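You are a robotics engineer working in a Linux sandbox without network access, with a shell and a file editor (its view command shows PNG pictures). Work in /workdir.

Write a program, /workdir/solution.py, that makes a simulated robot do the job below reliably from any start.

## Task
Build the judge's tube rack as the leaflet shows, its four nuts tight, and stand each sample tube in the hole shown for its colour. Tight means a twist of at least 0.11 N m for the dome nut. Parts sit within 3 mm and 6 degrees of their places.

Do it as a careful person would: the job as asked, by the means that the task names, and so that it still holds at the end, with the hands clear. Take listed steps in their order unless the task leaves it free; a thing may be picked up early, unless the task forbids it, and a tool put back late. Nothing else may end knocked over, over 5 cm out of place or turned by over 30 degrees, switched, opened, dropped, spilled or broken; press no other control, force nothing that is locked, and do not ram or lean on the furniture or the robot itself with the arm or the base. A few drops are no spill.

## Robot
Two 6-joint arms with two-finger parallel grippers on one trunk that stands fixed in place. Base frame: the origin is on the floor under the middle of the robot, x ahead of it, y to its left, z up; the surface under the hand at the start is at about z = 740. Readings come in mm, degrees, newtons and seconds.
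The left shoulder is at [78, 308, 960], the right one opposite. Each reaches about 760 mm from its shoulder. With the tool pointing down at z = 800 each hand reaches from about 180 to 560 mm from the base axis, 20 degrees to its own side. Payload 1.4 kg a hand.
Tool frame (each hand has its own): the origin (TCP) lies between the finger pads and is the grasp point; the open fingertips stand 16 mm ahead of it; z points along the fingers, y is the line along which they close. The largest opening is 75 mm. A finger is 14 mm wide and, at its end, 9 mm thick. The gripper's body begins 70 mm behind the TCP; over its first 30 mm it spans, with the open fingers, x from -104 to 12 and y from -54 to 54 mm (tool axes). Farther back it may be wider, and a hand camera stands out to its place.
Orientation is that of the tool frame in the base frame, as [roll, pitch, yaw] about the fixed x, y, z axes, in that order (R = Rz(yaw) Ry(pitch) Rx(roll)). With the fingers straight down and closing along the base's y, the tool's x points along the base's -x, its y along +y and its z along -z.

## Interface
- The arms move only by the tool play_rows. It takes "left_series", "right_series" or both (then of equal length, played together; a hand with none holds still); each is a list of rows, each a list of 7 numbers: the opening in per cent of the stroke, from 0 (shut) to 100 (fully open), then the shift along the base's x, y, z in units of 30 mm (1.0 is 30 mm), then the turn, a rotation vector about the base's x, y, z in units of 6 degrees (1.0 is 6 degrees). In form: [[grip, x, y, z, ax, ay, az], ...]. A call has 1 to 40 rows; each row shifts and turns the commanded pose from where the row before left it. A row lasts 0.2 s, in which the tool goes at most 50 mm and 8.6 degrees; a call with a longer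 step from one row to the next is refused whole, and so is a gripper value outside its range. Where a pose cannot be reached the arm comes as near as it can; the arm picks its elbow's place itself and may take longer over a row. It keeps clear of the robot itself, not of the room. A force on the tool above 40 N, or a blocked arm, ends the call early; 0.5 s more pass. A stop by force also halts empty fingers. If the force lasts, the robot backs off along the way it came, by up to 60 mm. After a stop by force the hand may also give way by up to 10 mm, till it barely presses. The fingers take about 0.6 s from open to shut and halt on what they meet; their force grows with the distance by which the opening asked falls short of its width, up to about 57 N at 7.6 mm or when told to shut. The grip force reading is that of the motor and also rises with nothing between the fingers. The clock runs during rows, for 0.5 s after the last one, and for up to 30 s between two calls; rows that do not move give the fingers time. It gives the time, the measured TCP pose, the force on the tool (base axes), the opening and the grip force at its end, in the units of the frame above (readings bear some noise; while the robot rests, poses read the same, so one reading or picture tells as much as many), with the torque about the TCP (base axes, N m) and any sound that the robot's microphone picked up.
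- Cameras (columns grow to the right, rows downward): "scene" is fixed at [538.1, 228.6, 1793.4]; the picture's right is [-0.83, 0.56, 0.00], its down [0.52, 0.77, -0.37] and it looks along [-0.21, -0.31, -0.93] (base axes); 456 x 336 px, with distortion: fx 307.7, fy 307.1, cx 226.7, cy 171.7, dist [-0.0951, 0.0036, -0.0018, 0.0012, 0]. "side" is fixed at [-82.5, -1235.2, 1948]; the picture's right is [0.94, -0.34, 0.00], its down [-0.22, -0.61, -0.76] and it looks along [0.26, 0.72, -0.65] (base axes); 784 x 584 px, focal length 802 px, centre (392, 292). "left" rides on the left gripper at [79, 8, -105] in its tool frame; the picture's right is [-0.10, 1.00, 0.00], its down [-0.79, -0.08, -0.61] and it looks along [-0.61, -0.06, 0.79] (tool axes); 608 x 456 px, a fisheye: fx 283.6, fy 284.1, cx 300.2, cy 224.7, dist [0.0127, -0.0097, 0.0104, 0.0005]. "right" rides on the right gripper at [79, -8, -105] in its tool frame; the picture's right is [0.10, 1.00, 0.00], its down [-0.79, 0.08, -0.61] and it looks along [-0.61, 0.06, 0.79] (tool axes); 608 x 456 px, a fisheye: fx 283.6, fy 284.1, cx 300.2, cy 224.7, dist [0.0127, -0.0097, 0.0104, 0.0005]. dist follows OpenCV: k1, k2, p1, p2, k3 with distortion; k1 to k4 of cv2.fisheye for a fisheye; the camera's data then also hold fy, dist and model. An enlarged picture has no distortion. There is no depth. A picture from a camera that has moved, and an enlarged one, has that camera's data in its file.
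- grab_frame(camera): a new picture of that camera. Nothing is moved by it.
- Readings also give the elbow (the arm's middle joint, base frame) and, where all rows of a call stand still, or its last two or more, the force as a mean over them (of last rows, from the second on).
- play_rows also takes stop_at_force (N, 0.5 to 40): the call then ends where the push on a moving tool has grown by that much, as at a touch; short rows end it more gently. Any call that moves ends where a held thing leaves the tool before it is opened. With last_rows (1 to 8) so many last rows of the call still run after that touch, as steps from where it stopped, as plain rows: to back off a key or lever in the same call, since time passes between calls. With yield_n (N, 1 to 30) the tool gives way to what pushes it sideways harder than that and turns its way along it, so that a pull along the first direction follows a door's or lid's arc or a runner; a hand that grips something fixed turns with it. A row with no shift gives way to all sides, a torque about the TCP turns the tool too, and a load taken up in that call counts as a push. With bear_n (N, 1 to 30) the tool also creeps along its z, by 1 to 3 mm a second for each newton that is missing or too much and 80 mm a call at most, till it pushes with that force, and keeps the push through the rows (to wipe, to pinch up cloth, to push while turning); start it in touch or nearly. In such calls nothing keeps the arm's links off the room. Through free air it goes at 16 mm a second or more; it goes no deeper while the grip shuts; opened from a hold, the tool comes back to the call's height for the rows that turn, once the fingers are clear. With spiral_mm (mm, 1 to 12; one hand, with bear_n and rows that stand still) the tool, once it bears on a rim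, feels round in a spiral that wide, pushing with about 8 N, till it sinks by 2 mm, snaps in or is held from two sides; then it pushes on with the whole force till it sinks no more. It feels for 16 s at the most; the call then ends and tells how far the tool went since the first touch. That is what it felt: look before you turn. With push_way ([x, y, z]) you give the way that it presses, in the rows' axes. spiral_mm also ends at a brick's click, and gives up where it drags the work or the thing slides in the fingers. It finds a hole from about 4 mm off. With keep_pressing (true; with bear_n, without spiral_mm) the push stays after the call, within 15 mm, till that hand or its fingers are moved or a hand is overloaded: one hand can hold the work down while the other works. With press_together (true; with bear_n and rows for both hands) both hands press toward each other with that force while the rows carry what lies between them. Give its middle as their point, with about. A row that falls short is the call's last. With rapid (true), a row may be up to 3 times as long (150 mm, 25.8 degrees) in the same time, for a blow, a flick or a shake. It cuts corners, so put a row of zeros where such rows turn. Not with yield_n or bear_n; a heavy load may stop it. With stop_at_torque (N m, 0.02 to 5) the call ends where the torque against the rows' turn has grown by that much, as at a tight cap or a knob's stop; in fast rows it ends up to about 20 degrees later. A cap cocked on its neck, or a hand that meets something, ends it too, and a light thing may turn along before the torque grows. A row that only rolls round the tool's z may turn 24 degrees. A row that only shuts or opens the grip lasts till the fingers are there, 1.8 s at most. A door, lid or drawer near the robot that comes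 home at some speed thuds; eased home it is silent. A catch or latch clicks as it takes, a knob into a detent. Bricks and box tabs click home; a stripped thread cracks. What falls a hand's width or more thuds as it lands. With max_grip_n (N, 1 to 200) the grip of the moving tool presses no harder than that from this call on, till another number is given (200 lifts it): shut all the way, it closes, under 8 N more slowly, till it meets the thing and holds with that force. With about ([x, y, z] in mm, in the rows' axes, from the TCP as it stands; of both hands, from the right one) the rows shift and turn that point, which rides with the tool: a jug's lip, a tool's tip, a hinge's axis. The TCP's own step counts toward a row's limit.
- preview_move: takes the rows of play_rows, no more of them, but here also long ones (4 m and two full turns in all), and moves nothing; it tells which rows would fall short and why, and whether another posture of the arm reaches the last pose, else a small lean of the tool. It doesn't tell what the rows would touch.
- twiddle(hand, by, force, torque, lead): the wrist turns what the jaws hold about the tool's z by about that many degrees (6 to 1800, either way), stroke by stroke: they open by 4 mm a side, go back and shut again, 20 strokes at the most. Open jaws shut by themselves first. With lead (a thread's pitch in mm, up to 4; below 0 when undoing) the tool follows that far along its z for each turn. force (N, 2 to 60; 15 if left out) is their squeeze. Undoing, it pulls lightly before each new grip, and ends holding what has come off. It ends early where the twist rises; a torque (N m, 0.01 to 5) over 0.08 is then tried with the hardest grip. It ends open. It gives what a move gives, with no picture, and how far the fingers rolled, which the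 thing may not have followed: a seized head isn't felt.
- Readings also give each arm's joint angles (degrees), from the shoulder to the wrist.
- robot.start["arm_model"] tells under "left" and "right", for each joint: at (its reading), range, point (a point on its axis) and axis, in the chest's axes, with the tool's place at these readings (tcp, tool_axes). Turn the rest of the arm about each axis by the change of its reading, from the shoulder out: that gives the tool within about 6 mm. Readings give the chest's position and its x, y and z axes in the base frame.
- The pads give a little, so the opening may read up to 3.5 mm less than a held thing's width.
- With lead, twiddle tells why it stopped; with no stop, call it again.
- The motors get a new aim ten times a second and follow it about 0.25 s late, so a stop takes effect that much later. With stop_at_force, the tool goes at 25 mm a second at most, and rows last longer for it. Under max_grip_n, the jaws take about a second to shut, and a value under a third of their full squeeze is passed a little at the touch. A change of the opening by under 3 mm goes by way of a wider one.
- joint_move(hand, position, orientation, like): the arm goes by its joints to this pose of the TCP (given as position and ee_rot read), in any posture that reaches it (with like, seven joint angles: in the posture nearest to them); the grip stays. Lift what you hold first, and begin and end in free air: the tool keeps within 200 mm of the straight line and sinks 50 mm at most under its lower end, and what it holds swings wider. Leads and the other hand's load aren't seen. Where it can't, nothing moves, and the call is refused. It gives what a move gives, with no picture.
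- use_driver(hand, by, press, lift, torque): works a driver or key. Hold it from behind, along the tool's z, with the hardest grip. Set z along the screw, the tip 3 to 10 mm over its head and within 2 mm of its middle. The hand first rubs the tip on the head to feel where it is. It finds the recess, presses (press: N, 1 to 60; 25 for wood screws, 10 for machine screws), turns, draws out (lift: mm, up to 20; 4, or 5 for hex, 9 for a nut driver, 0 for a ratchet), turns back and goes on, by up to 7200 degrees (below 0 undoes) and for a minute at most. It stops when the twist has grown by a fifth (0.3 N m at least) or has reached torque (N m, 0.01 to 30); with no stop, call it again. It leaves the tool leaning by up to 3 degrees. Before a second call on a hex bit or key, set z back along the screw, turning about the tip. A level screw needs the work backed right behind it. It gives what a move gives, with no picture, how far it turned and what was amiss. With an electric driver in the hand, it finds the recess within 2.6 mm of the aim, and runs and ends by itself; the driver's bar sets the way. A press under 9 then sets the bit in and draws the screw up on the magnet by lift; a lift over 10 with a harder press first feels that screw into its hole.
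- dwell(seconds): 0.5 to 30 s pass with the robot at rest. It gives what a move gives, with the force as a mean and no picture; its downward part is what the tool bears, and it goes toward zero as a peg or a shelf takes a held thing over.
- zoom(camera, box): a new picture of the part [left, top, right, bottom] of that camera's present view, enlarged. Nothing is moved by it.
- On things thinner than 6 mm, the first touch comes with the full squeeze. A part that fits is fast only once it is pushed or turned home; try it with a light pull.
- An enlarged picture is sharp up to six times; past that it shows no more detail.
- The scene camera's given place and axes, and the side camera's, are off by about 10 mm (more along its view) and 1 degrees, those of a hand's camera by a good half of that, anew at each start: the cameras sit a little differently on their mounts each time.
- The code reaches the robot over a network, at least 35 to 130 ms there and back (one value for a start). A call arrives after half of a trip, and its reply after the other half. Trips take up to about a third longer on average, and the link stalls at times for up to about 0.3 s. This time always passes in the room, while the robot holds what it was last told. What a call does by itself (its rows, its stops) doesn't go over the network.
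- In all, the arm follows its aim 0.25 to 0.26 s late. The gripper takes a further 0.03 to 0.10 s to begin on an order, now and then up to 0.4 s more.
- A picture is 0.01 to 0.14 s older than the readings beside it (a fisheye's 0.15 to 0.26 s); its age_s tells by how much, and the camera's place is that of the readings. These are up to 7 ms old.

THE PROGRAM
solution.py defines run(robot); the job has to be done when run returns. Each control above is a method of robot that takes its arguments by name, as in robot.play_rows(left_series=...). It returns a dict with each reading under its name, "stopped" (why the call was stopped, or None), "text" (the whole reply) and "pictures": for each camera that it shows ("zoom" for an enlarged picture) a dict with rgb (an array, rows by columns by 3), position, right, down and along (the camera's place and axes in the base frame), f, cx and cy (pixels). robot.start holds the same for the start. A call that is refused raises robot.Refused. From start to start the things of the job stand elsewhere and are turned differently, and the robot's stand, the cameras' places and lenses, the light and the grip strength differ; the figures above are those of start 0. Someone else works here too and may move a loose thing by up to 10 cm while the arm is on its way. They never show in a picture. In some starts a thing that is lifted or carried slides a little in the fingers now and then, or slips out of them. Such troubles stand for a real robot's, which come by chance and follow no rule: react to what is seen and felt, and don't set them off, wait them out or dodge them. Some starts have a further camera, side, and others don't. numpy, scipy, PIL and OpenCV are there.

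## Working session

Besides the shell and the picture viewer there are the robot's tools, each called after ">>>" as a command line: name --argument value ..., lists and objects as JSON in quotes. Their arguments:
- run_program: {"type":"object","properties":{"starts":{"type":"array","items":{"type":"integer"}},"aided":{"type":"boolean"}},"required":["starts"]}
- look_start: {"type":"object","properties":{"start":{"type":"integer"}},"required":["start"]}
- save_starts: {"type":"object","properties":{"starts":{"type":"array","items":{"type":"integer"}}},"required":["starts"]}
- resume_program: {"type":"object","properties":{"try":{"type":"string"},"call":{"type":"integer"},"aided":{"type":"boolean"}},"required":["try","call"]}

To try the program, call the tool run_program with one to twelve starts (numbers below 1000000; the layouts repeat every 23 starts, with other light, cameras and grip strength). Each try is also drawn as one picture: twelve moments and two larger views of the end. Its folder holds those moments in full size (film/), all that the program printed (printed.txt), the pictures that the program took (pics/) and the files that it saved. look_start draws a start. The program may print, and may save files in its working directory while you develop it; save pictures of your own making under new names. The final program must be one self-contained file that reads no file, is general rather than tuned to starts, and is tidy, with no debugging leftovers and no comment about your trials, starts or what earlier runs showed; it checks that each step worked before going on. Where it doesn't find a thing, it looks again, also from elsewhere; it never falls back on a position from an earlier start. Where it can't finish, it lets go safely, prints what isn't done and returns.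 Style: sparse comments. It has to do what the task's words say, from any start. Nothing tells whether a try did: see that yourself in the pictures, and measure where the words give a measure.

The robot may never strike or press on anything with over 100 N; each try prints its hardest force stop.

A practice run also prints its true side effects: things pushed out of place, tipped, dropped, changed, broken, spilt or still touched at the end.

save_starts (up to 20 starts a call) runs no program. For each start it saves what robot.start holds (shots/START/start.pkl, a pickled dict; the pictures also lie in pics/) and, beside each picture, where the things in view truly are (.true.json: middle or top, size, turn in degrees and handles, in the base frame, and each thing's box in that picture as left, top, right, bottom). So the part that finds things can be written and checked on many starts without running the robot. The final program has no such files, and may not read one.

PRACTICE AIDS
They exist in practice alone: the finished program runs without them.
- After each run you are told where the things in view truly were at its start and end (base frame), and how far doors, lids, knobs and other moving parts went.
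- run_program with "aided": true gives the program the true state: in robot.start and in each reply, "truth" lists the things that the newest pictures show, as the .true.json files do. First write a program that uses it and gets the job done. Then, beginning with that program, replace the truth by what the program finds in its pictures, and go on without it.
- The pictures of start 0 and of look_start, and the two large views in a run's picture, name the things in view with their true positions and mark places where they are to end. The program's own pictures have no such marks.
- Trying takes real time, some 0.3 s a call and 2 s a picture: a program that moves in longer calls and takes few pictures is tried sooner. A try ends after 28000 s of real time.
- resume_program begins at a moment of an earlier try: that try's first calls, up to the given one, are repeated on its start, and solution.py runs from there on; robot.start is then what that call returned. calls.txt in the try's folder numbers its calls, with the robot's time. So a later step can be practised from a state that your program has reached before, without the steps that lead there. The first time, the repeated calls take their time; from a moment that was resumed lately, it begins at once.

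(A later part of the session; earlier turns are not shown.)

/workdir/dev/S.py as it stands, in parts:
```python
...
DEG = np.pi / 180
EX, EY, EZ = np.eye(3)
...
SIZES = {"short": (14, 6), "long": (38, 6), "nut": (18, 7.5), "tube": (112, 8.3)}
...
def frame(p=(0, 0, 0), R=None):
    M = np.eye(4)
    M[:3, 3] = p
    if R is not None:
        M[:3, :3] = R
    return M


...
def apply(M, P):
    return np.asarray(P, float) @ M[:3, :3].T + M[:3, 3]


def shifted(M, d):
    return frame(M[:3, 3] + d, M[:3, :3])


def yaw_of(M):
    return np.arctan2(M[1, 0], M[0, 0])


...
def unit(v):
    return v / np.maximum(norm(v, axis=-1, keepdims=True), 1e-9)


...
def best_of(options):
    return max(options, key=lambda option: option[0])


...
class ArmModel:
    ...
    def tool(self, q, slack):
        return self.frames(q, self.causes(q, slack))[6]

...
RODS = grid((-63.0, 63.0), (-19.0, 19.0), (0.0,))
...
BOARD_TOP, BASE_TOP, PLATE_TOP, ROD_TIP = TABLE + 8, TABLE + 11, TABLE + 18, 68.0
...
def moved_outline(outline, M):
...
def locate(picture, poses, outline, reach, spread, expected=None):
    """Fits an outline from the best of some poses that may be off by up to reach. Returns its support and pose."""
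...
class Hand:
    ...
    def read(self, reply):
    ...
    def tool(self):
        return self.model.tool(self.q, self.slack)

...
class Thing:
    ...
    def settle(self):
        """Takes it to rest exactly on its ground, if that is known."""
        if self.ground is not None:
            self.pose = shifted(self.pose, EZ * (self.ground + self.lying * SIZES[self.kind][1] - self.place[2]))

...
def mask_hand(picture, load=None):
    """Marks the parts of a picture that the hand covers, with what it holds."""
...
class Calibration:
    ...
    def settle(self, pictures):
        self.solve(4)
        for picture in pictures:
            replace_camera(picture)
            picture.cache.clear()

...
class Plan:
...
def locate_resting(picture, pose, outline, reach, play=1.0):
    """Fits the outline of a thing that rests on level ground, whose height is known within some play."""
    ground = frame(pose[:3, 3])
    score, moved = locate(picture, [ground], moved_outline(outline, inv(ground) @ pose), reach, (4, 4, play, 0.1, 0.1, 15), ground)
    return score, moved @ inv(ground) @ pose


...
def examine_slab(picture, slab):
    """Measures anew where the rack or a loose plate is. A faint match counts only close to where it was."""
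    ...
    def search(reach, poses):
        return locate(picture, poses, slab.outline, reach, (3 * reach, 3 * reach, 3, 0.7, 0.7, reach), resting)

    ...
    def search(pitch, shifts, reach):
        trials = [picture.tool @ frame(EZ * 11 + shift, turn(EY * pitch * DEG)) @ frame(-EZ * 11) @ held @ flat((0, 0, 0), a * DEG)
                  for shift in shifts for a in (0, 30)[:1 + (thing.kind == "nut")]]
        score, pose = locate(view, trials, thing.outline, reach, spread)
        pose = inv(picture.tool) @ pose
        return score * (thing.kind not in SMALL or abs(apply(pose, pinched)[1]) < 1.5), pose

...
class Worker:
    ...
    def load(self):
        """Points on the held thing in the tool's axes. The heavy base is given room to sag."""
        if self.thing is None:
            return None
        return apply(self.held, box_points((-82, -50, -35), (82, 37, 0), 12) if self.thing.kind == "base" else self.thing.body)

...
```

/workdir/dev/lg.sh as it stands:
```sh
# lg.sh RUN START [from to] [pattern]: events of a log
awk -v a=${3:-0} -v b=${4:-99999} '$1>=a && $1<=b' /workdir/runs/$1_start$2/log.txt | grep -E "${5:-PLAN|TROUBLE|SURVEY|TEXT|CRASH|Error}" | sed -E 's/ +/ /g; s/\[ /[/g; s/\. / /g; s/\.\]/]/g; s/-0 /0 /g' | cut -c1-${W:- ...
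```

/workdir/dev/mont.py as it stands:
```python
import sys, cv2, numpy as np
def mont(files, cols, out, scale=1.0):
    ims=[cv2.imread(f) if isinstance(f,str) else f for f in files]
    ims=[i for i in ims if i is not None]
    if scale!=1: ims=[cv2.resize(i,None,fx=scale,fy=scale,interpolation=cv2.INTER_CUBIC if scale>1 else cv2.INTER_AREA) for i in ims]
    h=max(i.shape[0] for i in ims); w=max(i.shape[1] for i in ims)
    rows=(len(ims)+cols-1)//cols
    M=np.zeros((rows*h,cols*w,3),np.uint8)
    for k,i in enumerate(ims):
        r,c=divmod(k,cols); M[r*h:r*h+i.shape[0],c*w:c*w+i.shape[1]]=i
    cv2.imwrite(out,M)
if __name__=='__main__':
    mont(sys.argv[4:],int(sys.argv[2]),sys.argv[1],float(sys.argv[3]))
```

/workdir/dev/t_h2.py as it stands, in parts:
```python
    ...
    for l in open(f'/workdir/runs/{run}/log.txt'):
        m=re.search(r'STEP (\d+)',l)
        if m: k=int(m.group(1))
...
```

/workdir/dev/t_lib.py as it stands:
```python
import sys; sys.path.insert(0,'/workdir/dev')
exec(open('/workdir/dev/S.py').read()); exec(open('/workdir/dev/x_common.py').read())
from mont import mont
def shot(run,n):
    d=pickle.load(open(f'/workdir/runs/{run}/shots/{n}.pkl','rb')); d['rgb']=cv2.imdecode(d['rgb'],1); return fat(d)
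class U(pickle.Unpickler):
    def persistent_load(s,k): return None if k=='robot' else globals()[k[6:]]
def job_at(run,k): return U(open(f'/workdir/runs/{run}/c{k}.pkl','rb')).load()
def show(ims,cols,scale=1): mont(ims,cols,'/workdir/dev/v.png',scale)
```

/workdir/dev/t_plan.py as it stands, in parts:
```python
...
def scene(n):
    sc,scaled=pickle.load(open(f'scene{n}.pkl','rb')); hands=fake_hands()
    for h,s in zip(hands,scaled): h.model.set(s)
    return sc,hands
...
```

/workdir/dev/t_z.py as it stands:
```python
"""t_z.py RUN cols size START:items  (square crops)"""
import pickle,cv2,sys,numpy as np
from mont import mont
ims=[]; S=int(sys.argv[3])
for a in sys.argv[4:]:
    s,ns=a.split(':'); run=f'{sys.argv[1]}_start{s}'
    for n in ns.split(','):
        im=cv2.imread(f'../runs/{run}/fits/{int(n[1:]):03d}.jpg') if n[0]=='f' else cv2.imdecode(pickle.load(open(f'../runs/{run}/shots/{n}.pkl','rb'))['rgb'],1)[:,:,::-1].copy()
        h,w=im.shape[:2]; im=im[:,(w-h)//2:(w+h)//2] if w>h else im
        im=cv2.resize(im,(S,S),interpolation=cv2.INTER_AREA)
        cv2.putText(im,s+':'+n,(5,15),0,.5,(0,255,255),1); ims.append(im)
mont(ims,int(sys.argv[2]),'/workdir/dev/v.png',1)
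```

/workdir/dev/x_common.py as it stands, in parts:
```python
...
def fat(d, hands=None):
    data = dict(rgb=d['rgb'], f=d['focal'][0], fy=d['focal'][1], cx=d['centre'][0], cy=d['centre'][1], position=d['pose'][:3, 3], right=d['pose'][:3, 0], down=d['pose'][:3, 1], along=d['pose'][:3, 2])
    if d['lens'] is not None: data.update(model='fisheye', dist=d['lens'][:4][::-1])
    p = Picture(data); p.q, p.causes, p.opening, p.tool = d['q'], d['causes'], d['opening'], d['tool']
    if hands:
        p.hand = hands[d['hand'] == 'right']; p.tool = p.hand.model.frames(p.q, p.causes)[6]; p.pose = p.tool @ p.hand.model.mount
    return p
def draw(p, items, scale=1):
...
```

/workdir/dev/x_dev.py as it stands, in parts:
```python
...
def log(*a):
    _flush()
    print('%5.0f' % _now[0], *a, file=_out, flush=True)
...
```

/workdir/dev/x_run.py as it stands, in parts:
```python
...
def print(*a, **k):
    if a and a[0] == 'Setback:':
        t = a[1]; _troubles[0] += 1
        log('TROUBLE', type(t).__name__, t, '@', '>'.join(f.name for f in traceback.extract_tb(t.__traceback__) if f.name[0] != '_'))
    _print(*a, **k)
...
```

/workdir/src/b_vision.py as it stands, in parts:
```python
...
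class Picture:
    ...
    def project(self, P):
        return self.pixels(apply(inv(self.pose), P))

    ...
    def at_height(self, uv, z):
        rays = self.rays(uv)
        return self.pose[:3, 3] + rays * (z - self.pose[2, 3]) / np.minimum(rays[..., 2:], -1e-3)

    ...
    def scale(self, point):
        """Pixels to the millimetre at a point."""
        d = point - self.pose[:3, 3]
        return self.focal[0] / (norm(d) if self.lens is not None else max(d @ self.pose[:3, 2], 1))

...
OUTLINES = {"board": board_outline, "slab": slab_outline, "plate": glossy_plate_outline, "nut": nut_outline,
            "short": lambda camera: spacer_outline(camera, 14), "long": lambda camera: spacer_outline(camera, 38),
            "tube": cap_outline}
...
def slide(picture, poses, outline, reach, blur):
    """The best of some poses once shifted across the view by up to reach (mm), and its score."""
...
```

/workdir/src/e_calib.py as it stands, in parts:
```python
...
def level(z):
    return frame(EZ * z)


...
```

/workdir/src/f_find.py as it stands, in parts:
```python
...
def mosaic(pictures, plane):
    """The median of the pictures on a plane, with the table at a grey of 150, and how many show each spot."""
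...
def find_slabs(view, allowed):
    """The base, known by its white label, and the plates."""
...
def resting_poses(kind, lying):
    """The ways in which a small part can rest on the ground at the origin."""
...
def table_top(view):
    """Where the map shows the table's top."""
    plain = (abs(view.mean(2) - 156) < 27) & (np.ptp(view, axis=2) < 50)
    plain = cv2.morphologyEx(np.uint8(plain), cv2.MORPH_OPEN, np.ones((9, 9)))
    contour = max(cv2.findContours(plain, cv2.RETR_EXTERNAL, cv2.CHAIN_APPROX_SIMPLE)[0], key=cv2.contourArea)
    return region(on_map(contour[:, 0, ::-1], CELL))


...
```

View /workdir/dev/v.png

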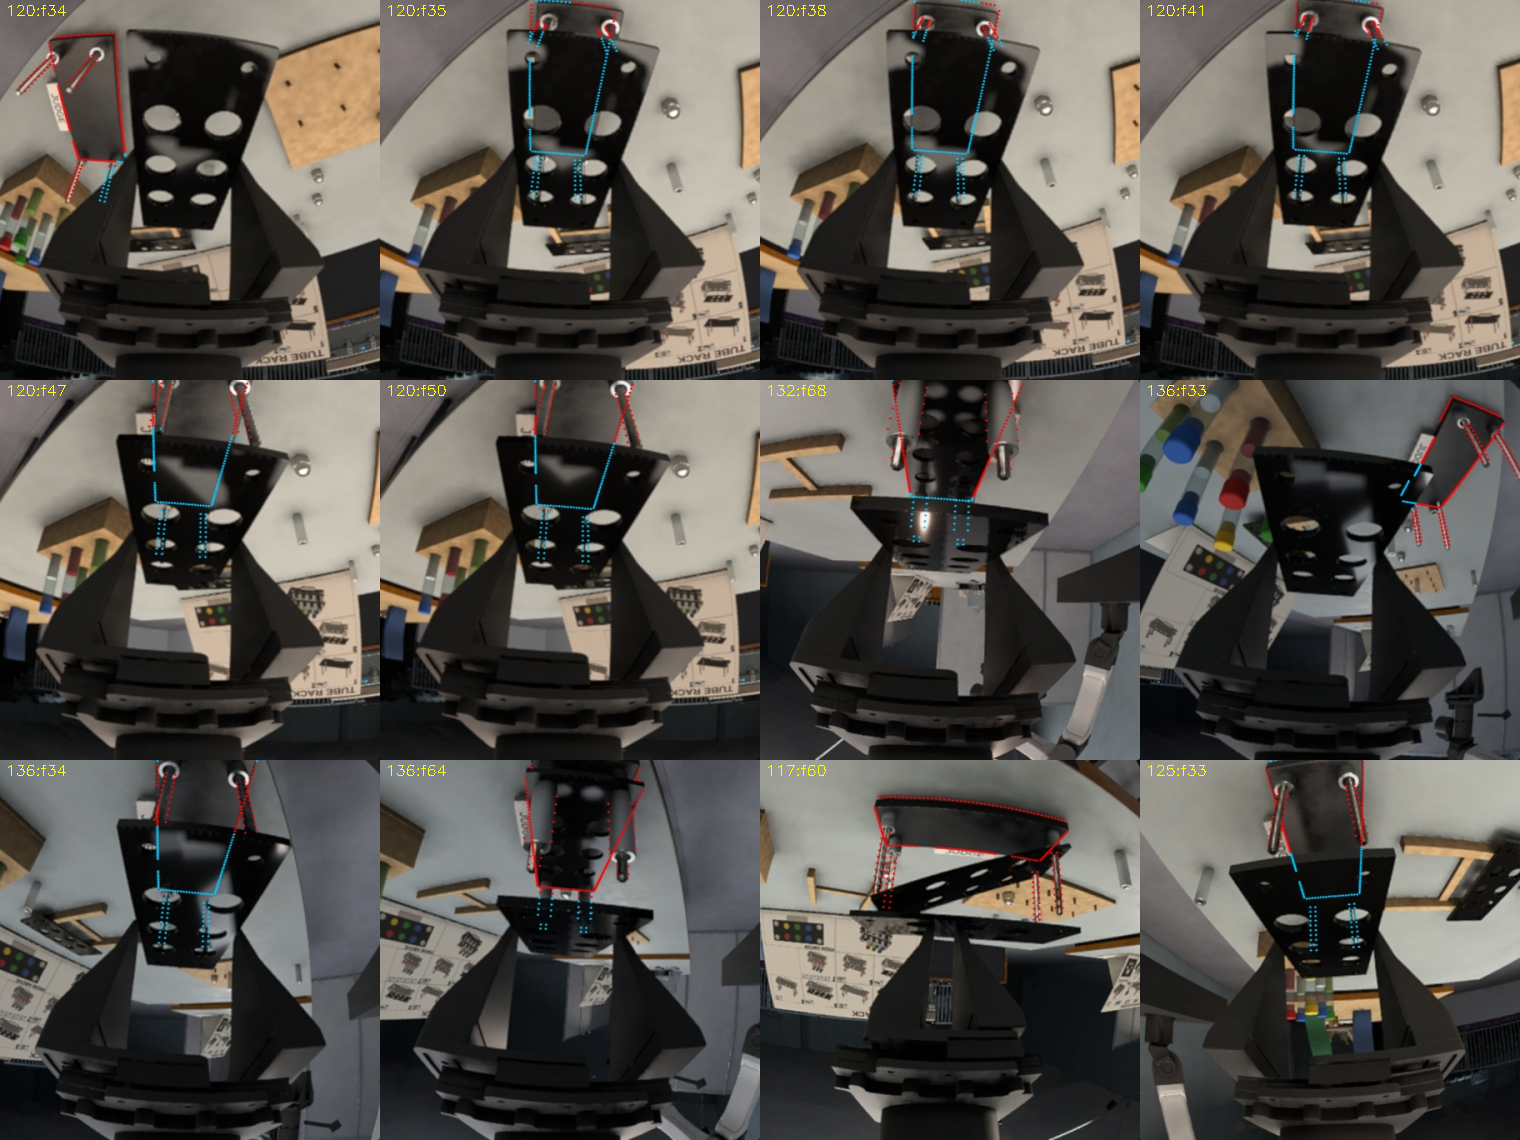

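```bash
cd /workdir/dev; cat > t_pl.py <<'E'
from t_lib import *
import glob,re
cases=[]
for path in sorted(glob.glob('/workdir/runs/041*/log.txt')+glob.glob('/workdir/runs/037*/log.txt')):
    run=path.split('/')[3]; L=open(path).read().split('\n'); step=None; prev=None
    for i,l in enumerate(L):
        m=re.search(r'STEP (\d+)',l)
        if m: step=int(m.group(1))
        m=re.search(r'fit\d+ (\S+) pic(\d+) (\S+)',l)
        if m:
            if m.group(1)=='hover.examine_again' and prev[0]=='examine_slab.search' and not (run=='041_start117' and step>26):
                pk=[x.split('PECK plate ')[1].replace(' aside ','/') for x in L[i:i+14] if 'PECK plate' in x]
                cases.append((run,step,prev[1],int(m.group(2)),pk[:1]))
            prev=(m.group(1),int(m.group(2)))
out=[]
for run,step,a,b,pk in cases:
    job=job_at(run,step); rack=job.scene.rack; rack.settle()
    P=[]
    for n in (a,b):
        d=pickle.load(open(f'/workdir/runs/{run}/shots/{n}.pkl','rb')); p=shot(run,n); p.hand=job.hands[d['hand']=='right']; P.append(p)
    plate=Thing('plate',np.eye(4))
    over=inv(P[1].tool)@rack.pose@frame(EZ*(ROD_TIP+18))
    s,pose=best_of(locate(mask_hand(copy.copy(P[1])),[P[1].tool@over@frame((0,0,dz))],plate.outline,5,(3,3,3,3,3,2)) for dz in (-4,0,4))
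    held=inv(P[1].tool)@pose; load=apply(held,plate.body)
    try: examine_slab(mask_hand(P[0],load),rack)
    except Lost: print('lost'); continue
    out.append((run,step,a,b,pk,held,rack.pose))
pickle.dump(out,open('pl.pkl','wb')); print(len(out))
E
time python3 t_pl.py
cat > t_pl2.py <<'E'
from t_lib import *
ims=[]
for run,step,a,b,pk,held,pose in pickle.load(open('pl.pkl','rb')):
    job=job_at(run,step); rack=job.scene.rack; rack.pose=pose
    d=pickle.load(open(f'/workdir/runs/{run}/shots/{b}.pkl','rb')); p=shot(run,b); p.hand=job.hands[d['hand']=='right']
    eye=shot(run,a).pose[:3,3]; plate=Thing('plate',np.eye(4)); mask_hand(p,apply(held,plate.body))
    axes = frame(rack.middle, Rotation.align_vectors([unit(rack.middle - eye)], [EZ])[0].as_matrix())
    outline = moved_outline(rack.outline, inv(axes) @ rack.pose)
    s0,m0=locate(p,[axes],outline,3,(1.2,1.2,3,.3,.3,.3),axes)
    R=[locate(p,[axes@frame(EZ*dz)],outline,3,(2,2,5,.6,.6,.6),axes) for dz in (0,-4,4,-8,8)]
    s1,m1=best_of(R)
    def tips(m):
        new=m@inv(axes)@pose; e=(apply(inv(pose),apply(new,RODS+EZ*ROD_TIP))-(RODS+EZ*ROD_TIP)); return e.mean(0).round(1), round(float(yaw_of(inv(pose)@new)/DEG),1)
    print(run[4:],b,'lean %.0f'%np.degrees(np.arccos(-held[2,2])),pk,'%.2f'%s0,*tips(m0),'| %.2f'%s1,*tips(m1),' '.join('%.0f'%(100*r[0]) for r in R))
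    if s0<0.56: ims.append(draw(p,[(m1,outline)],1.5)[:420,200:720])
show(ims[:12],4,0.75)
E
python3 t_pl2.py
```

```text
48
start101 57 lean 34 ['-7.0/3.0'] 0.78 [-0.4  0.9  0.2] 0.2 | 0.84 [ 1.2 -2.8 -0.4] -0.5 76 67 84 67 74
start101 82 lean 52 ['-1.4/8.1'] 0.75 [ 0.4 -0.1  1.4] -0.1 | 0.75 [0.4 0.1 1.4] -0.1 75 67 74 63 63
start103 92 lean 30 ['-7.2/1.0'] 0.63 [-0.2  1.1  1.3] 0.0 | 0.66 [0.9 1.6 1.5] 0.1 63 64 63 66 39
start103 120 lean 45 ['-9.3/0.6'] 0.66 [0.9 1.7 1.9] -0.3 | 0.67 [0.8 1.8 2. ] -0.3 67 67 67 46 58
start105 55 lean 45 ['-6.1/1.3'] 0.61 [-0.8 -0.3  0.7] 0.1 | 0.64 [-2.4 -0.8  0.9] 0.1 64 64 60 63 60
start107 57 lean 15 ['-6.5/0.4'] 0.74 [-1.7  0.9  2. ] 0.0 | 0.74 [-1.8  0.9  2. ] 0.0 74 74 58 74 74
start107 82 lean 45 ['-8.4/0.8'] 0.79 [ 0.4 -0.9  0.5] -0.0 | 0.78 [ 0.4 -0.9  0.4] -0.1 78 78 78 66 76
start109 56 lean 30 ['-7.8/1.2'] 0.74 [ 0.3  0.4 -0.1] 0.0 | 0.74 [ 0.2  0.5 -0.1] 0.1 74 71 68 74 63
start109 87 lean 30 ['-7.7/0.1'] 0.51 [ 0.3 -0.2  1. ] -0.1 | 0.54 [ 2.  -0.3  0.9] -0.1 50 54 50 50 40
start112 51 lean 30 ['-4.7/0.7'] 0.39 [ 1.1  2.1 -1.8] -0.1 | 0.71 [-0.5  4.4 -5.3] 0.2 39 30 71 28 66
start112 53 lean 30 ['-7.7/2.5'] 0.67 [-0.8  0.7  2.6] 0.0 | 0.66 [-0.8  0.7  2.8] 0.0 66 66 39 62 44
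start112 78 lean 35 ['-1.5/7.6'] 0.83 [-0.9  0.9  0.4] 0.2 | 0.83 [-0.8  0.8  0.5] 0.3 83 83 83 76 74
start114 131 lean 30 ['-4.2/13.4'] 0.59 [ 1.7 -0.  -3.7] 0.1 | 0.71 [-0.9 -0.7  2.3] 0.8 54 71 51 54 36
start114 136 lean 30 ['-1.0/1.1'] 0.65 [-2.2  1.7  0.5] -0.0 | 0.71 [-0.2  1.2  0.6] -0.1 65 66 71 27 36
start114 161 lean 35 ['-7.4/0.8'] 0.77 [ 1.  -0.1  0.9] 0.1 | 0.77 [ 1.2 -0.1  1. ] 0.3 77 77 77 77 71
start92 52 lean 0 ['-2.2/0.4'] 0.32 [ 0.2 -0.1 -0.2] 0.1 | 0.32 [ 0.2 -0.1 -0.2] 0.2 32 32 32 32 32
start92 77 lean 15 ['-6.1/0.9'] 0.68 [ 0.4 -1.4  0.1] 0.1 | 0.69 [0.3 0.  2. ] 0.2 64 69 69 69 52
start94 110 lean 30 ['-2.3/2.2'] 0.82 [0.7 0.3 0.7] -0.2 | 0.82 [0.8 0.3 0.6] -0.2 82 68 78 68 71
start94 112 lean 31 ['-0.3/1.5'] 0.82 [-0.7  0.   0.5] -0.2 | 0.82 [-0.8 -0.1  0.4] -0.3 82 81 82 74 77
start94 144 lean 45 ['-7.8/1.4'] 0.76 [-0.3 -0.7  0.6] 0.1 | 0.77 [-0.4  1.4  0.9] -0.2 76 77 76 65 68
start97 59 lean 15 ['-8.4/0.2'] 0.79 [0.2 1.1 2.8] -0.1 | 0.80 [-0.   1.   3.1] -0.1 80 80 74 80 60
start97 87 lean 35 ['-8.1/0.3'] 0.79 [-0.4  0.7  0.8] 0.1 | 0.79 [-0.3  0.6  0.8] 0.2 79 79 79 78 78
start99 63 lean 1 ['-9.5/0.4'] 0.29 [-2.4  0.7  1.9] -0.0 | 0.29 [-2.4  0.7  1.9] -0.0 29 29 29 29 0
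start99 97 lean 45 ['-6.3/2.2'] 0.49 [-0.3 -0.6  2.3] -0.1 | 0.49 [-0.2 -0.5  2.3] -0.1 49 49 48 38 33
start117 153 lean 30 ['-4.4/1.9'] 0.57 [-1.2  0.3 -0.2] -0.0 | 0.63 [ 1.7  1.3 -0.7] -0.1 60 61 63 59 54
start119 215 lean 45 ['-7.7/0.5'] 0.78 [-0.5 -0.5  0.8] 0.3 | 0.78 [-0.8 -0.5  0.9] 0.5 78 76 78 69 70
start119 243 lean 56 ['-5.3/4.0'] 0.77 [0.5 0.5 0.5] 0.0 | 0.76 [0.5 0.8 0.4] -0.2 76 76 72 66 60
start120 58 lean 15 ['0.5/1.0'] 0.46 [ 1.4 -2.4 -2.6] 0.1 | 0.51 [-0.   2.3  4.5] -0.0 43 51 45 51 49
start120 60 lean 15 ['-3.2/0.1'] 0.44 [ 1.2 -0.3 -0. ] -0.0 | 0.53 [ 2.1 -1.1  0.1] -0.3 53 43 51 42 52
start120 62 lean 16 ['0.5/1.2'] 0.52 [ 0.8  0.6 -1.1] -0.1 | 0.59 [ 0.9  0.3 -3.7] -0.1 57 51 59 50 58
start120 67 lean 30 ['0.5/2.4'] 0.67 [-1.7  2.3  3.9] 0.0 | 0.70 [-1.7  2.2  4.1] -0.1 70 70 50 69 36
start120 69 lean 30 ['-7.1/0.3'] 0.67 [-1.2  2.6  3.4] -0.1 | 0.69 [-1.2  2.4  3.5] -0.3 69 69 45 69 29
start120 97 lean 35 ['-6.6/1.3'] 0.81 [0.8 0.2 0.9] 0.0 | 0.81 [0.8 0.2 0.8] -0.0 81 81 81 81 81
start125 84 lean 30 ['-6.0/0.9'] 0.70 [-0.7  0.2  0.4] 0.1 | 0.70 [5.4 1.3 0.4] 0.2 70 66 66 68 70
start125 109 lean 45 ['-9.4/0.2'] 0.79 [-0.9  1.4  0.6] 0.0 | 0.79 [-1.   1.5  0.5] -0.0 79 79 79 55 64
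start127 202 lean 45 ['-8.9/0.4'] 0.83 [0.7 0.5 0.2] -0.1 | 0.82 [0.6 0.4 0.2] -0.2 82 82 82 70 72
start127 235 lean 53 ['2.3/8.9'] 0.82 [-0.4  0.4  0.7] -0.0 | 0.81 [-0.4  0.4  0.6] -0.1 81 81 81 67 63
start127 238 lean 58 ['-0.7/6.7'] 0.79 [ 0.2 -0.   0.5] -0.2 | 0.79 [ 0.  -0.1  0.5] -0.4 79 79 66 57 59
start127 240 lean 58 ['-9.0/0.9'] 0.79 [-0.   0.3  0.4] -0.1 | 0.79 [-0.2  0.3  0.4] -0.3 79 78 79 56 59
start128 58 lean 45 ['-8.6/0.9'] 0.72 [-1.1 -0.  -0. ] -0.1 | 0.72 [-1.2 -0.1 -0. ] -0.1 72 72 65 71 65
start131 135 lean 30 ['-7.7/1.2'] 0.71 [-0.4 -1.3  2.5] -0.0 | 0.71 [-0.4 -1.5  2.5] -0.1 71 57 71 57 71
start132 55 lean 15 ['-9.9/1.1'] 0.77 [ 0.2 -0.2  1.2] 0.0 | 0.77 [ 0.3 -0.2  1.3] 0.1 77 77 77 77 77
start132 86 lean 45 ['-9.1/0.6'] 0.37 [ 0.1 -0.6 -1.1] -0.2 | 0.45 [ 3.8  0.3 -1.3] 0.4 38 45 45 42 45
start134 54 lean 30 ['-2.0/2.0'] 0.70 [2.  0.9 1.8] 0.2 | 0.78 [-2.5  0.4  2.1] 0.3 72 78 78 66 63
start136 57 lean 31 ['-9.2/0.5'] 0.52 [ 1.2 -0.4  0.5] 0.1 | 0.63 [-0.5 -1.2  3.2] 0.1 53 63 48 63 45
start136 82 lean 45 ['-7.0/2.0'] 0.47 [0.2 0.8 0.4] -0.1 | 0.47 [0.1 0.8 0.3] -0.1 47 47 47 41 38
start137 62 lean 29 ['-10.4/0.6'] 0.60 [ 0.9 -0.5  1.2] -0.0 | 0.72 [-5.2 -0.6  2. ] 0.0 60 72 49 62 48
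start137 87 lean 35 ['-8.0/0.5'] 0.77 [-0.1  0.2  1. ] -0.1 | 0.77 [-0.1  0.2  1.2] -0.2 77 77 75 77 71
real	0m41.039s
user	0m39.122s
sys	0m1.130s
```

View /workdir/dev/v.png

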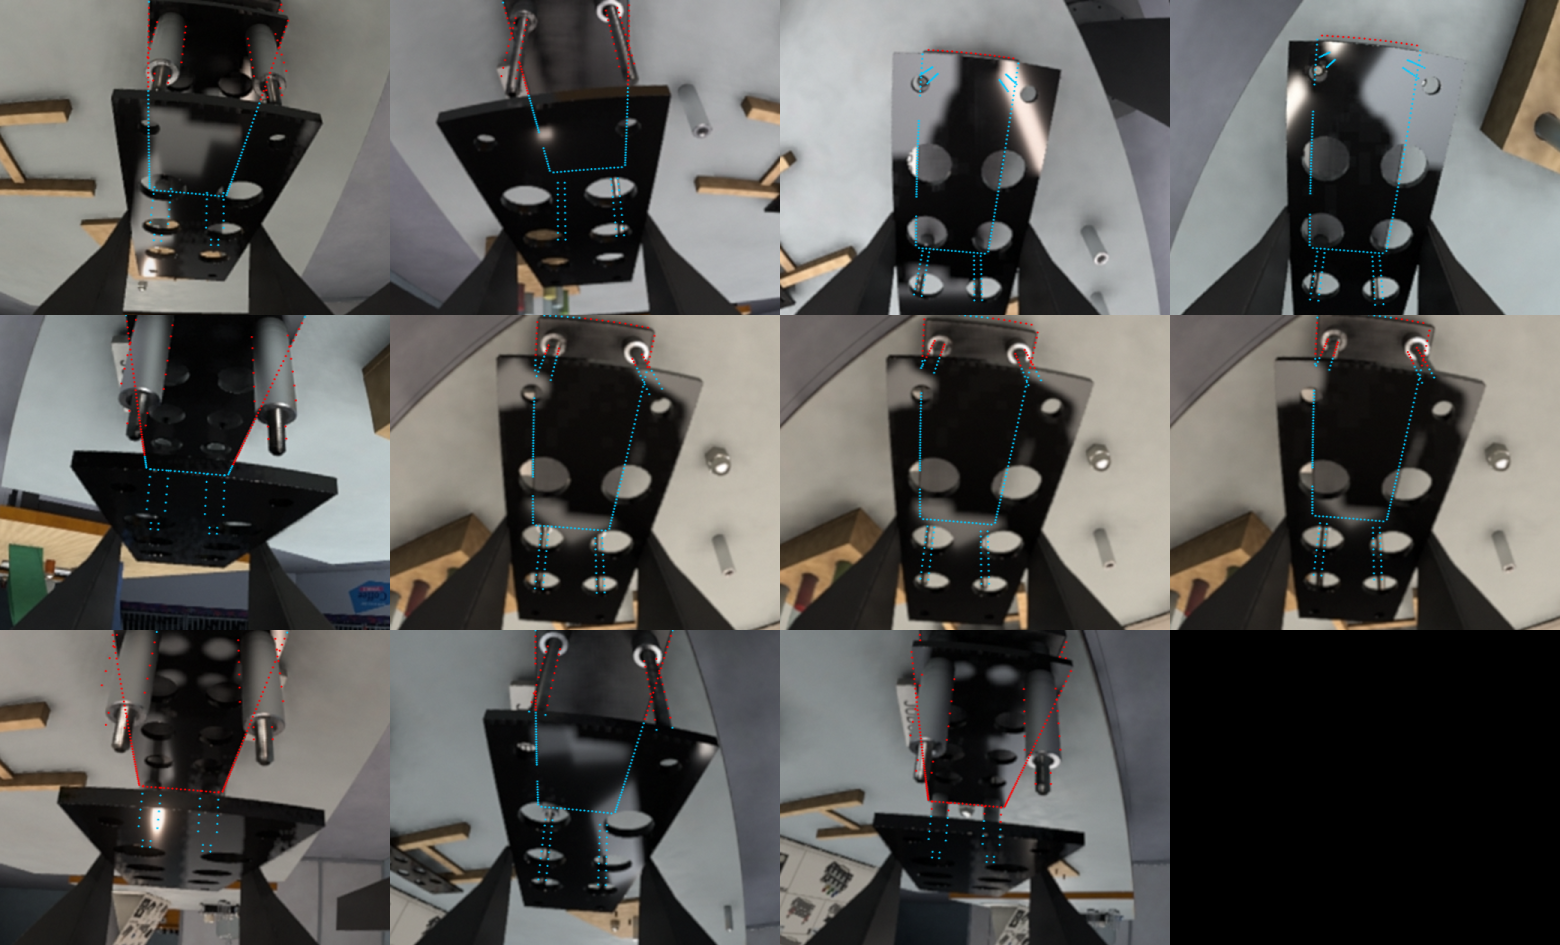

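```bash
cd /workdir; W=170 bash dev/lg.sh 041 120 1751 2014 "PLAN|fit" | cut -c1-150; cd dev; python3 t_z.py 041 5 300 120:f125,f127,f128,f129,f130,f131,f132,f133,f134,f135; sed -n 1,62p ../src/f_find.py; sed -n 120,204p ../src/e_calib.py
```

```text
 1751 fit125 examine_slab.search pic133 0.90 [1.7 1 -1.3 0.2 0.2 -2.7] 90 90 90 87 90
 1751 PLAN nut lying [403 210 748] left lean 35 cost 7.4 -> [355 45 740] drop 2
 1770 fit126 examine_part.search_part pic134 0.80 [-2 1 1.1 0 0 -3.5] 64 61 54 31 44 37 74 80 51
 1773 fit127 reach_for.examine_again pic135 0.71 [-0.7 0.7 0.7 0 0 0 ] 
 1795 fit128 examine_part.search_part pic136 0.71 [-0.2 0 0.4 0 0 0.9] 42 43 48 50 42 52 54 52 40 43 41 71 56 44
 1795 PLAN nut lying [367 47 748] left lean 35 cost 5.5 -> [355 45 740] drop 2
 1806 fit129 examine_part.search_part pic137 0.92 [-4.6 -0.5 1.4 0 0 0.2] 56 55 52 56 58 33 92 83 79
 1806 PLAN nut lying [355 44 748] left lean 70 cost 5.8 -> [355 45 740] drop 2
 1816 fit130 examine_part.search_part pic138 0.69 [-0.3 0.2 0.4 0 0 0.9] 66 64 47 36 38 35 69 47 46 46 40 49 43 45
 1816 PLAN nut lying [367 47 748] left lean 35 cost 5.5 -> [355 45 740] drop 2
 1825 fit131 examine_part.search_part pic139 0.93 [-4.9 -0.7 1.3 0 0 0.2] 50 43 42 58 61 58 93 83 77
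 1825 PLAN nut lying [355 44 748] left lean 70 cost 5.8 -> [355 45 740] drop 2
 1835 fit132 examine_part.search_part pic140 0.68 [0 0.3 0.5 0 0 0.9] 67 45 53 43 44 36 68 46 54 50 41 48 45 42
 1835 PLAN nut lying [367 47 748] left lean 35 cost 5.5 -> [355 45 740] drop 2
 1976 fit133 examine_part.search_part pic169 0.81 [-0.8 0.8 1.5 0 0 0.5] 46 28 50 51 48 56 58 56 38 38 35 72 63 81
 1976 PLAN nut lying [358 46 748] left lean 70 cost 8.6 -> [355 30 740] drop 2
 1988 fit134 examine_part.search_part pic170 0.76 [0 -0.1 1.1 0 0 0.7] 62 57 59 39 37 42 67 44 76
 1992 fit135 reach_for.examine_again pic171 0.80 [0 -1 -3.3 0 0.1 0.2] 
 2014 fit136 examine_part.search_part pic172 0.86 [-2.8 2.9 1 0 0 3.9] 57 23 86 85 60
 2014 PLAN nut [352 32 740] right lean 0 cost 0.3 -> rack [63 19 60] drop 0


# ---------------------------------------------------------------- finding things

CELL = 1.5
MAP_SHAPE = round(np.ptp(MAP_X) / CELL), round(np.ptp(MAP_Y) / CELL)
HUES = {"red": 0, "yellow": 50, "green": 112, "blue": 222}


def mosaic(pictures, plane):
    """The median of the pictures on a plane, with the table at a grey of 150, and how many show each spot."""
    layers, count = np.empty((len(pictures), *MAP_SHAPE, 3), np.uint8), np.zeros(MAP_SHAPE, int)
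    for layer, picture in zip(layers, pictures):
        view, shown = overhead(picture, plane, CELL)
        layer[:] = cv2.multiply(view, (*150 / table_colour(picture), 0))
        layer[~shown] = 255
        count += shown
    layers.sort(0, kind="stable")
    return np.take_along_axis(layers, np.maximum(count - 1, 0)[None, ..., None] // 2, 0)[0] * (count > 0)[..., None], count


def map_values(view, points):
    return sample(view, ((np.asarray(points)[None, :, :2] - (MAP_X[0], MAP_Y[0])) / CELL - 0.5)[..., ::-1])[0]


def peaks(score, least, distance):
    """Yields the places of a map's peaks, the highest first."""
    score = score.copy()
    while score.max() > least:
        i, j = np.unravel_index(score.argmax(), score.shape)
        yield on_map((i, j), CELL), score[i, j]
        cv2.circle(score, (int(j), int(i)), round(distance / CELL), float(least), -1)


def find_board(view):
    for pose, length, width in rectangles(cork_coloured(view), CELL, BOARD_TOP):
        if abs(length - 200) < 25 and abs(width - 150) < 25:
            return Thing("board", flat(pose[:3, 3], wrap(yaw_of(pose) + 90 * DEG, np.pi)), "cork")
    return None


def find_slabs(view, allowed):
    """The base, known by its white label, and the plates."""
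    dark = np.clip((110 - view.max(2).astype(np.float32)) / 50, 0, 1) * allowed
    offsets = grid(*[np.arange(-60, 61) * CELL] * 2, (0,))
    scores, angles, slabs = np.zeros(MAP_SHAPE, np.float32), np.zeros(MAP_SHAPE), []
    for angle in np.arange(0, 180, 5) * DEG:
        x, y, _ = abs(offsets @ turn(EZ * angle)).T
        inside, around = (x < 72) & (y < 27), (x < 88) & (y < 43) & ((x > 78) | (y > 33))
        score = cv2.filter2D(dark, -1, np.float32(inside / inside.sum() - around / around.sum()).reshape(121, 121))
        angles[score > scores] = angle
        scores = np.maximum(score, scores)
    for place, _ in itertools.islice(peaks(scores, 0.6, 62), 3):
        pose = flat((*place, BASE_TOP), angles[tuple(np.int32(np.round((place - on_map((0, 0), CELL)) / CELL)))])
        label = grid(np.arange(-26, 27, 2), np.arange(-41, -31), (0,))
        whites = [np.percentile(map_values(view, apply(pose, label * s)).min(1), 60) for s in (1, -1)]
        slabs.append((max(whites), pose @ flat((0, 0, 0), np.pi * np.argmax(whites))))
    return [Thing("base", pose) if white > 165 else Thing("plate", shifted(pose, EZ * (PLATE_TOP - BASE_TOP)))
            for white, pose in slabs]


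def colour_maps(view):
    def __init__(self, hands):
        self.hands, self.marks, self.sightings = hands, [], []

    def add(self, picture, mark, pose, information, slack=1.0):
        """Notes a landmark, or with None the hand's own fingers, as fitted to a picture."""
        seen = inv(picture.pose) @ pose
        shake = np.diag(np.repeat([0.35, 0.07 * DEG] if mark else [0.1, 0.03 * DEG], 3)) @ adjoint(inv(seen)).T
        doubt = 2 * inv(information + np.diag([1e-4] * 3 + [1.0] * 3)) + shake.T @ shake
        self.sightings.append((picture, mark, seen, np.linalg.cholesky(inv(doubt)).T / slack))

    def solve(self, rounds):
        size = 132 + 3 * len(self.marks)
        for _ in range(rounds):
            scaled = np.concatenate([hand.model.scaled for hand in self.hands])
            H = np.diag(np.r_[np.ones(132), np.tile([1e-4, 1e-4, 1.0], len(self.marks))])
            g = np.r_[scaled, np.zeros(size - 132)]
            cameras = {}
            for picture, mark, seen, weights in self.sightings:
                model = picture.hand.model
                J, first = np.zeros((6, size)), 66 * self.hands.index(picture.hand)
                if mark is None:
                    expected, motion = inv(model.mount), np.eye(66)[36:42] * model.spread
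                else:
                    if picture not in cameras:
                        cameras[picture] = model.camera(picture.q, picture.causes)
                    camera, motion = cameras[picture]
                    expected, column = inv(camera) @ mark.pose, 132 + 3 * self.marks.index(mark)
                    J[:, column:column + 3] = np.eye(6)[:, [0, 1, 5]]
                J[:, first:first + 66] = -adjoint(inv(expected)) @ motion
                J, r = weights @ J, weights @ unstep(inv(seen) @ expected)
                trust = 1 / max(1, norm(r) / 4)
                H += trust * J.T @ J
                g += trust * J.T @ r
            x = -np.linalg.solve(H, g)
            for i, hand in enumerate(self.hands):
                hand.model.set(hand.model.scaled + x[66 * i:66 * i + 66])
            for mark, (dx, dy, spin) in zip(self.marks, x[132:].reshape(-1, 3)):
                mark.pose = mark.pose @ flat((dx, dy, 0), spin)

    def find_fingers(self, pictures):
        """Finds the open fingers in pictures whose background differs."""
        picture = copy.copy(pictures[0])
        picture.cache = {"grey": np.float32(np.percentile([p.rgb[..., 1] for p in pictures], 75, axis=0))}
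        picture.free, picture.pose = np.ones_like(picture.free), picture.hand.model.mount
        rows = finger_outline(np.mean([p.opening for p in pictures]))
        trials = [frame(picture.pose[:3, 2] * depth) for depth in range(-15, 16, 5)]
        pose, _ = slide(picture, trials, lambda camera: rows, 18, 1.5)
        self.add(picture, None, *fit(picture, pose, lambda camera: rows, (8, 8, 10, 0.5, 0.5, 0.5), 5))

    def rough_fit(self, picture):
        """Adds what one picture shows, to landmarks that are known or new."""
        replace_camera(picture)
        eye = picture.pose[:3, 3]
        for rough in rough_landmarks(picture):
            view = rough.channel(picture)
            trials = [shifted(rough.pose @ flat((0, 0, 0), a * DEG), (rough.place - eye) * k)
                      for a in (-5, 0, 5) for k in (-0.14, -0.07, 0, 0.07, 0.14)]
            pose = slide(view, trials, rough.outline, 12, 2)[0]
            for window in (12, 5):
                pose, information = fit(view, pose, rough.outline, (30, 30, 30, 5, 5, 6), window)
            score, share = support(view, pose, rough.outline)
            upright = frame(eye, turn(cross(pose[:3, 2], EZ))) @ frame(-eye) @ pose
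            if score < 0.7 or share < 0.8 or pose[2, 2] < np.cos(11 * DEG) or abs(upright[2, 3] - rough.place[2]) > 30:
                continue
            rough.pose = flat((*upright[:2, 3], rough.place[2]), yaw_of(upright))
            mark = next((m for m in self.marks if m.kind == rough.kind
                         and norm(m.place - rough.place) < (44 if m.kind == "slab" else 120)), rough)
            if mark is rough:
                self.marks.append(mark)
            half = flat((0, 0, 0), np.pi * (mark.pose[:3, 0] @ pose[:3, 0] < 0))
            self.add(picture, mark, pose @ half, adjoint(half).T @ information @ adjoint(half), 3 if mark.kind == "slab" else 1.5)
        self.solve(2)
        picture.cache.clear()

    def begin(self, pictures):
        for hand in self.hands:
            self.find_fingers([p for p in pictures if p.hand is hand])
        self.solve(3)
        for picture in pictures:
            replace_camera(picture)
            mask_hand(picture)
        for picture in sorted(pictures, key=lambda p: p.pose[2, 2]):
            self.rough_fit(picture)
        self.settle(pictures)
```

View /workdir/dev/v.png

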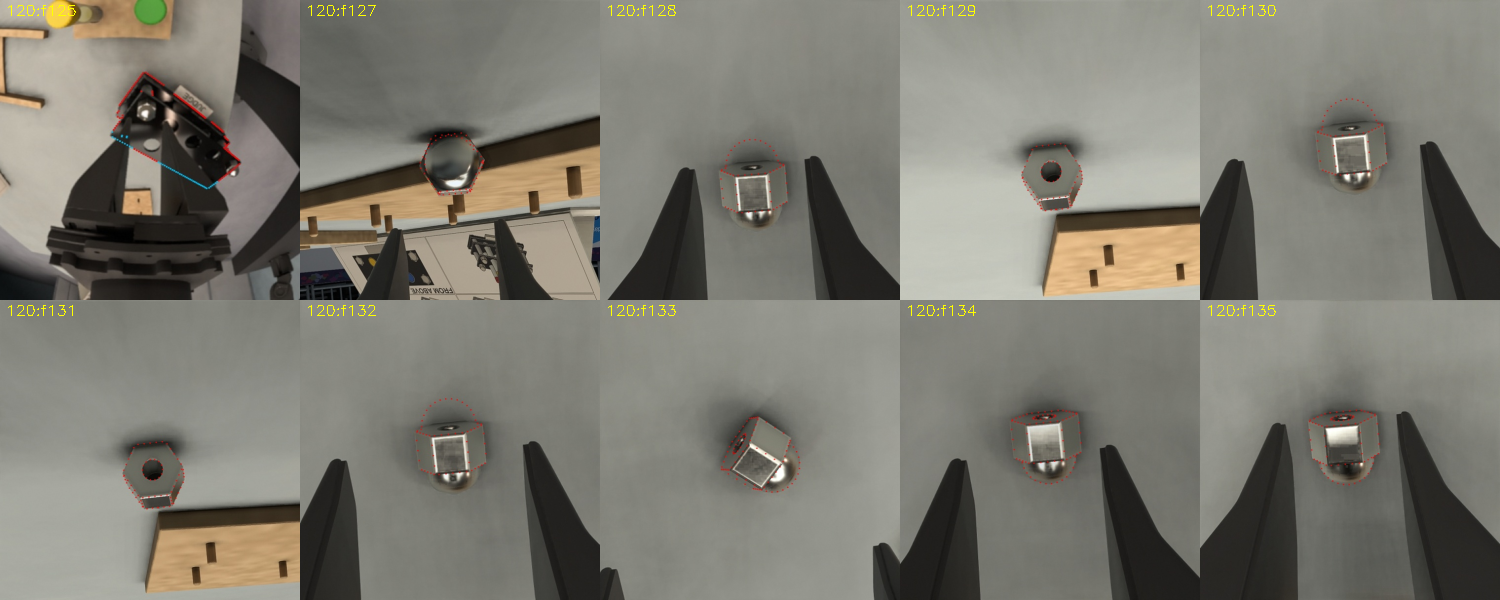

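```bash
cd /workdir/dev; grep -n "def resting_poses" -A12 ../src/f_find.py; grep -n "^def nut_outline" -A22 ../src/b_vision.py; grep -n "^def table_top" -A14 ../src/*.py; grep -n "^def rough_landmarks" -A25 ../src/e_calib.py;  cat > t_tmp.py <<'E'
from t_lib import *
run='041_start120'
for n in (134,136,137,138,140,169,170):
    p=shot(run,n); job=job_at(run,3); p.hand=job.hands[0]; mask_hand(p)
    place=p.at_height(np.array(p.rgb.shape[1::-1])/2.,747.5); place[2]=740
    half=EZ*SIZES['nut'][0]/2
    poses = [shifted(pose, place) for pose in resting_poses('nut', True)]
    trials = [slide(p, [pose], OUTLINES['nut'], 9, round(0.4 * p.scale(place), 1)) for pose in poses]
    r=[]
    for pose, s in sorted(trials, key=lambda trial: -trial[1])[:8]:
        middle = p.at_height(p.project(apply(pose, half)), apply(poses[0], half)[2])
        sc,ps=locate_resting(p, shifted(pose, middle - apply(pose, half)), OUTLINES['nut'], 1)
        r.append('%.0f:%.0f>%.0f'%(np.degrees(np.arctan2(ps[1,2],ps[0,2])),100*s,100*sc))
    print(n,len(poses),r)
run='041_start117'; job=job_at(run,2)
ims=[]
for k,first in ((2,0),(3,28)):
    job=job_at(run,k)
    pics=[]
    for n in range(first,first+28):
        d=pickle.load(open(f'/workdir/runs/{run}/shots/{n}.pkl','rb')); d['rgb']=cv2.imdecode(d['rgb'],1); pics.append(mask_hand(fat(d,job.hands)))
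    view,count=mosaic(pics,level(750)); allowed=table_top(view)&(count>1)
    print([(s.kind,s.place.round()) for s in find_slabs(view,allowed)],[(m.kind,m.place.round()) for m in job.calibration.marks])
    ims+= [view[:,:,::-1].copy(),(view*allowed[...,None]).astype(np.uint8)[:,:,::-1].copy()]
show(ims,2,0.9)
E
python3 t_tmp.py
```

```text
142:def resting_poses(kind, lying):
143-    """The ways in which a small part can rest on the ground at the origin."""
144-    if not lying:
145-        return [flat((0, 0, 0), a * DEG) for a in (range(0, 60, 15) if kind == "nut" else (0,))]
146-    length, radius = SIZES[kind]
147-    side = frame((-length / 2, 0, radius), turn(EY * 90 * DEG) @ turn(EZ * 30 * DEG * (kind == "nut")))
148-    return [flat((0, 0, 0), a * DEG) @ side for a in range(0, 180 if kind in ("short", "long") else 360, 4 if kind == "long" else 9)]
149-
150-
151-def guesses(pictures, place):
152-    """For each kind of small part, how well an upright one would explain the pictures of a place, and in which pose."""
153-    return {kind: best_of(vote(pictures, shifted(pose, place), OUTLINES[kind], 5) for pose in resting_poses(kind, False))
154-            for kind in SMALL}
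209:def nut_outline(camera):
210-    corners = np.array([turn(EZ * a * DEG)[:, 0] for a in range(0, 360, 60)]) * 8.7
211-    outs = unit(corners + np.roll(corners, -1, 0))
212-    shows, rows = outs @ camera > 7.5, []
213-    for i, (a, b) in enumerate(zip(corners, np.roll(corners, -1, 0))):
214-        rows += [line_edge(a + EZ * z, b + EZ * z, outs[i], 0, 1.8)
215-                 for z, end_shows in ((0, camera[2] < 0), (10, camera[2] > 10)) if end_shows or shows[i]]
216-        if shows[i] or shows[i - 1]:
217-            rows.append(line_edge(a + EZ, a + EZ * 9, unit(a), 0, 2.5))
218-    rows, centre = np.vstack(rows), EZ * 10.5
219-    dome = ball_edge(camera, centre, 7, 30)
220-    dome = dome[dome[:, 2] > 10.5]
221-    if camera[2] > 10:
222-        rays, to_dome = unit(camera - rows[:, :3]), centre - rows[:, :3]
223-        return np.vstack([rows[(np.sum(to_dome * rays, 1) < 0) | (norm(cross(to_dome, rays), axis=1) > 7)], dome])
224-    crossings = dome[:, :3] + (camera - dome[:, :3]) * (dome[:, 2:3] - 10) / (dome[:, 2:3] - camera[2])
225-    bore = [circle_edge(np.zeros(3), 2.9, 14, 1)] if unit(camera)[2] < -0.15 else []
226-    return np.vstack([rows, dome[(crossings @ outs.T).max(1) > 7.5]] + bore)
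227-
228-
229-def finger_outline(opening):
230-    rows = []
231-    for s in (1, -1):
../src/f_find.py:172:def table_top(view):
../src/f_find.py-173-    """Where the map shows the table's top."""
../src/f_find.py-174-    plain = (abs(view.mean(2) - 156) < 27) & (np.ptp(view, axis=2) < 50)
../src/f_find.py-175-    plain = cv2.morphologyEx(np.uint8(plain), cv2.MORPH_OPEN, np.ones((9, 9)))
../src/f_find.py-176-    contour = max(cv2.findContours(plain, cv2.RETR_EXTERNAL, cv2.CHAIN_APPROX_SIMPLE)[0], key=cv2.contourArea)
../src/f_find.py-177-    return region(on_map(contour[:, 0, ::-1], CELL))
../src/f_find.py-178-
../src/f_find.py-179-
../src/f_find.py-180-def best_guess(guessed):
../src/f_find.py-181-    """The kind that some guesses point to. A short spacer's outline also fits the foot of the other parts."""
../src/f_find.py-182-    if guessed["long"][0] > max(0.44, guessed["short"][0] - 0.12):
../src/f_find.py-183-        return "long"
../src/f_find.py-184-    return "nut" if guessed["nut"][0] > guessed["short"][0] - 0.035 else "short"
../src/f_find.py-185-
../src/f_find.py-186-
105:def rough_landmarks(picture):
106-    """Yields what looks like the cork board or like a black slab of the rack, in a picture whose place is rough."""
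107-    view, shown = overhead(picture, level(BASE_TOP), 3)
108-    view = view * 150.0 / table_colour(picture)
109-    for pose, length, width in rectangles(shown & cork_coloured(view), 3, BOARD_TOP):
110-        if 160 < length < 270 and 110 < width < 210:
111-            yield Thing("board", flat(pose[:3, 3], wrap(yaw_of(pose), 90 * DEG)), "cork")
112-    for pose, length, width in rectangles(shown & (view.mean(2) < 80), 3, PLATE_TOP - 2):
113-        if 115 < length < 200 and 42 < width < 100:
114-            yield Thing("slab", pose)
115-
116-
117-class Calibration:
118-    """Fits both arms' models, and the places of the base and the plates, to pictures of them."""
119-
120-    def __init__(self, hands):
121-        self.hands, self.marks, self.sightings = hands, [], []
122-
123-    def add(self, picture, mark, pose, information, slack=1.0):
124-        """Notes a landmark, or with None the hand's own fingers, as fitted to a picture."""
125-        seen = inv(picture.pose) @ pose
126-        shake = np.diag(np.repeat([0.35, 0.07 * DEG] if mark else [0.1, 0.03 * DEG], 3)) @ adjoint(inv(seen)).T
127-        doubt = 2 * inv(information + np.diag([1e-4] * 3 + [1.0] * 3)) + shake.T @ shake
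128-        self.sightings.append((picture, mark, seen, np.linalg.cholesky(inv(doubt)).T / slack))
129-
130-    def solve(self, rounds):
134 40 ['142:54>61', '144:54>60', '151:54>54', '128:52>53', '123:46>53', '162:46>46', '169:46>46', '-52:44>44']
136 40 ['-170:68>71', '-168:51>64', '-171:45>70', '-90:44>42', '82:44>43', '163:43>39', '-80:43>49', '144:43>45']
137 40 ['-171:61>82', '-171:56>82', '-167:56>78', '171:50>51', '-150:46>48', '9:44>92', '9:43>92', '159:43>35']
138 40 ['-170:59>69', '96:55>47', '-79:54>46', '91:50>41', '10:49>79', '105:49>45', '142:46>37', '-89:46>47']
140 40 ['-170:57>68', '-83:55>44', '100:54>49', '10:52>78', '-167:47>54', '156:46>40', '-176:46>54', '90:45>43']
169 40 ['-168:63>72', '10:59>81', '-165:58>63', '100:55>52', '-154:54>53', '10:53>80', '-178:53>58', '-148:52>52']
170 40 ['-170:61>67', '-84:56>41', '99:53>54', '10:53>76', '-90:49>45', '154:47>46', '93:47>46', '-166:46>53']
[('plate', array([ 702., -210.,  758.])), ('plate', array([678., -37., 758.])), ('plate', array([581., -13., 758.]))] []
[('plate', array([ 704., -214.,  758.])), ('plate', array([681., -39., 758.])), ('plate', array([581., -13., 758.]))] []
```

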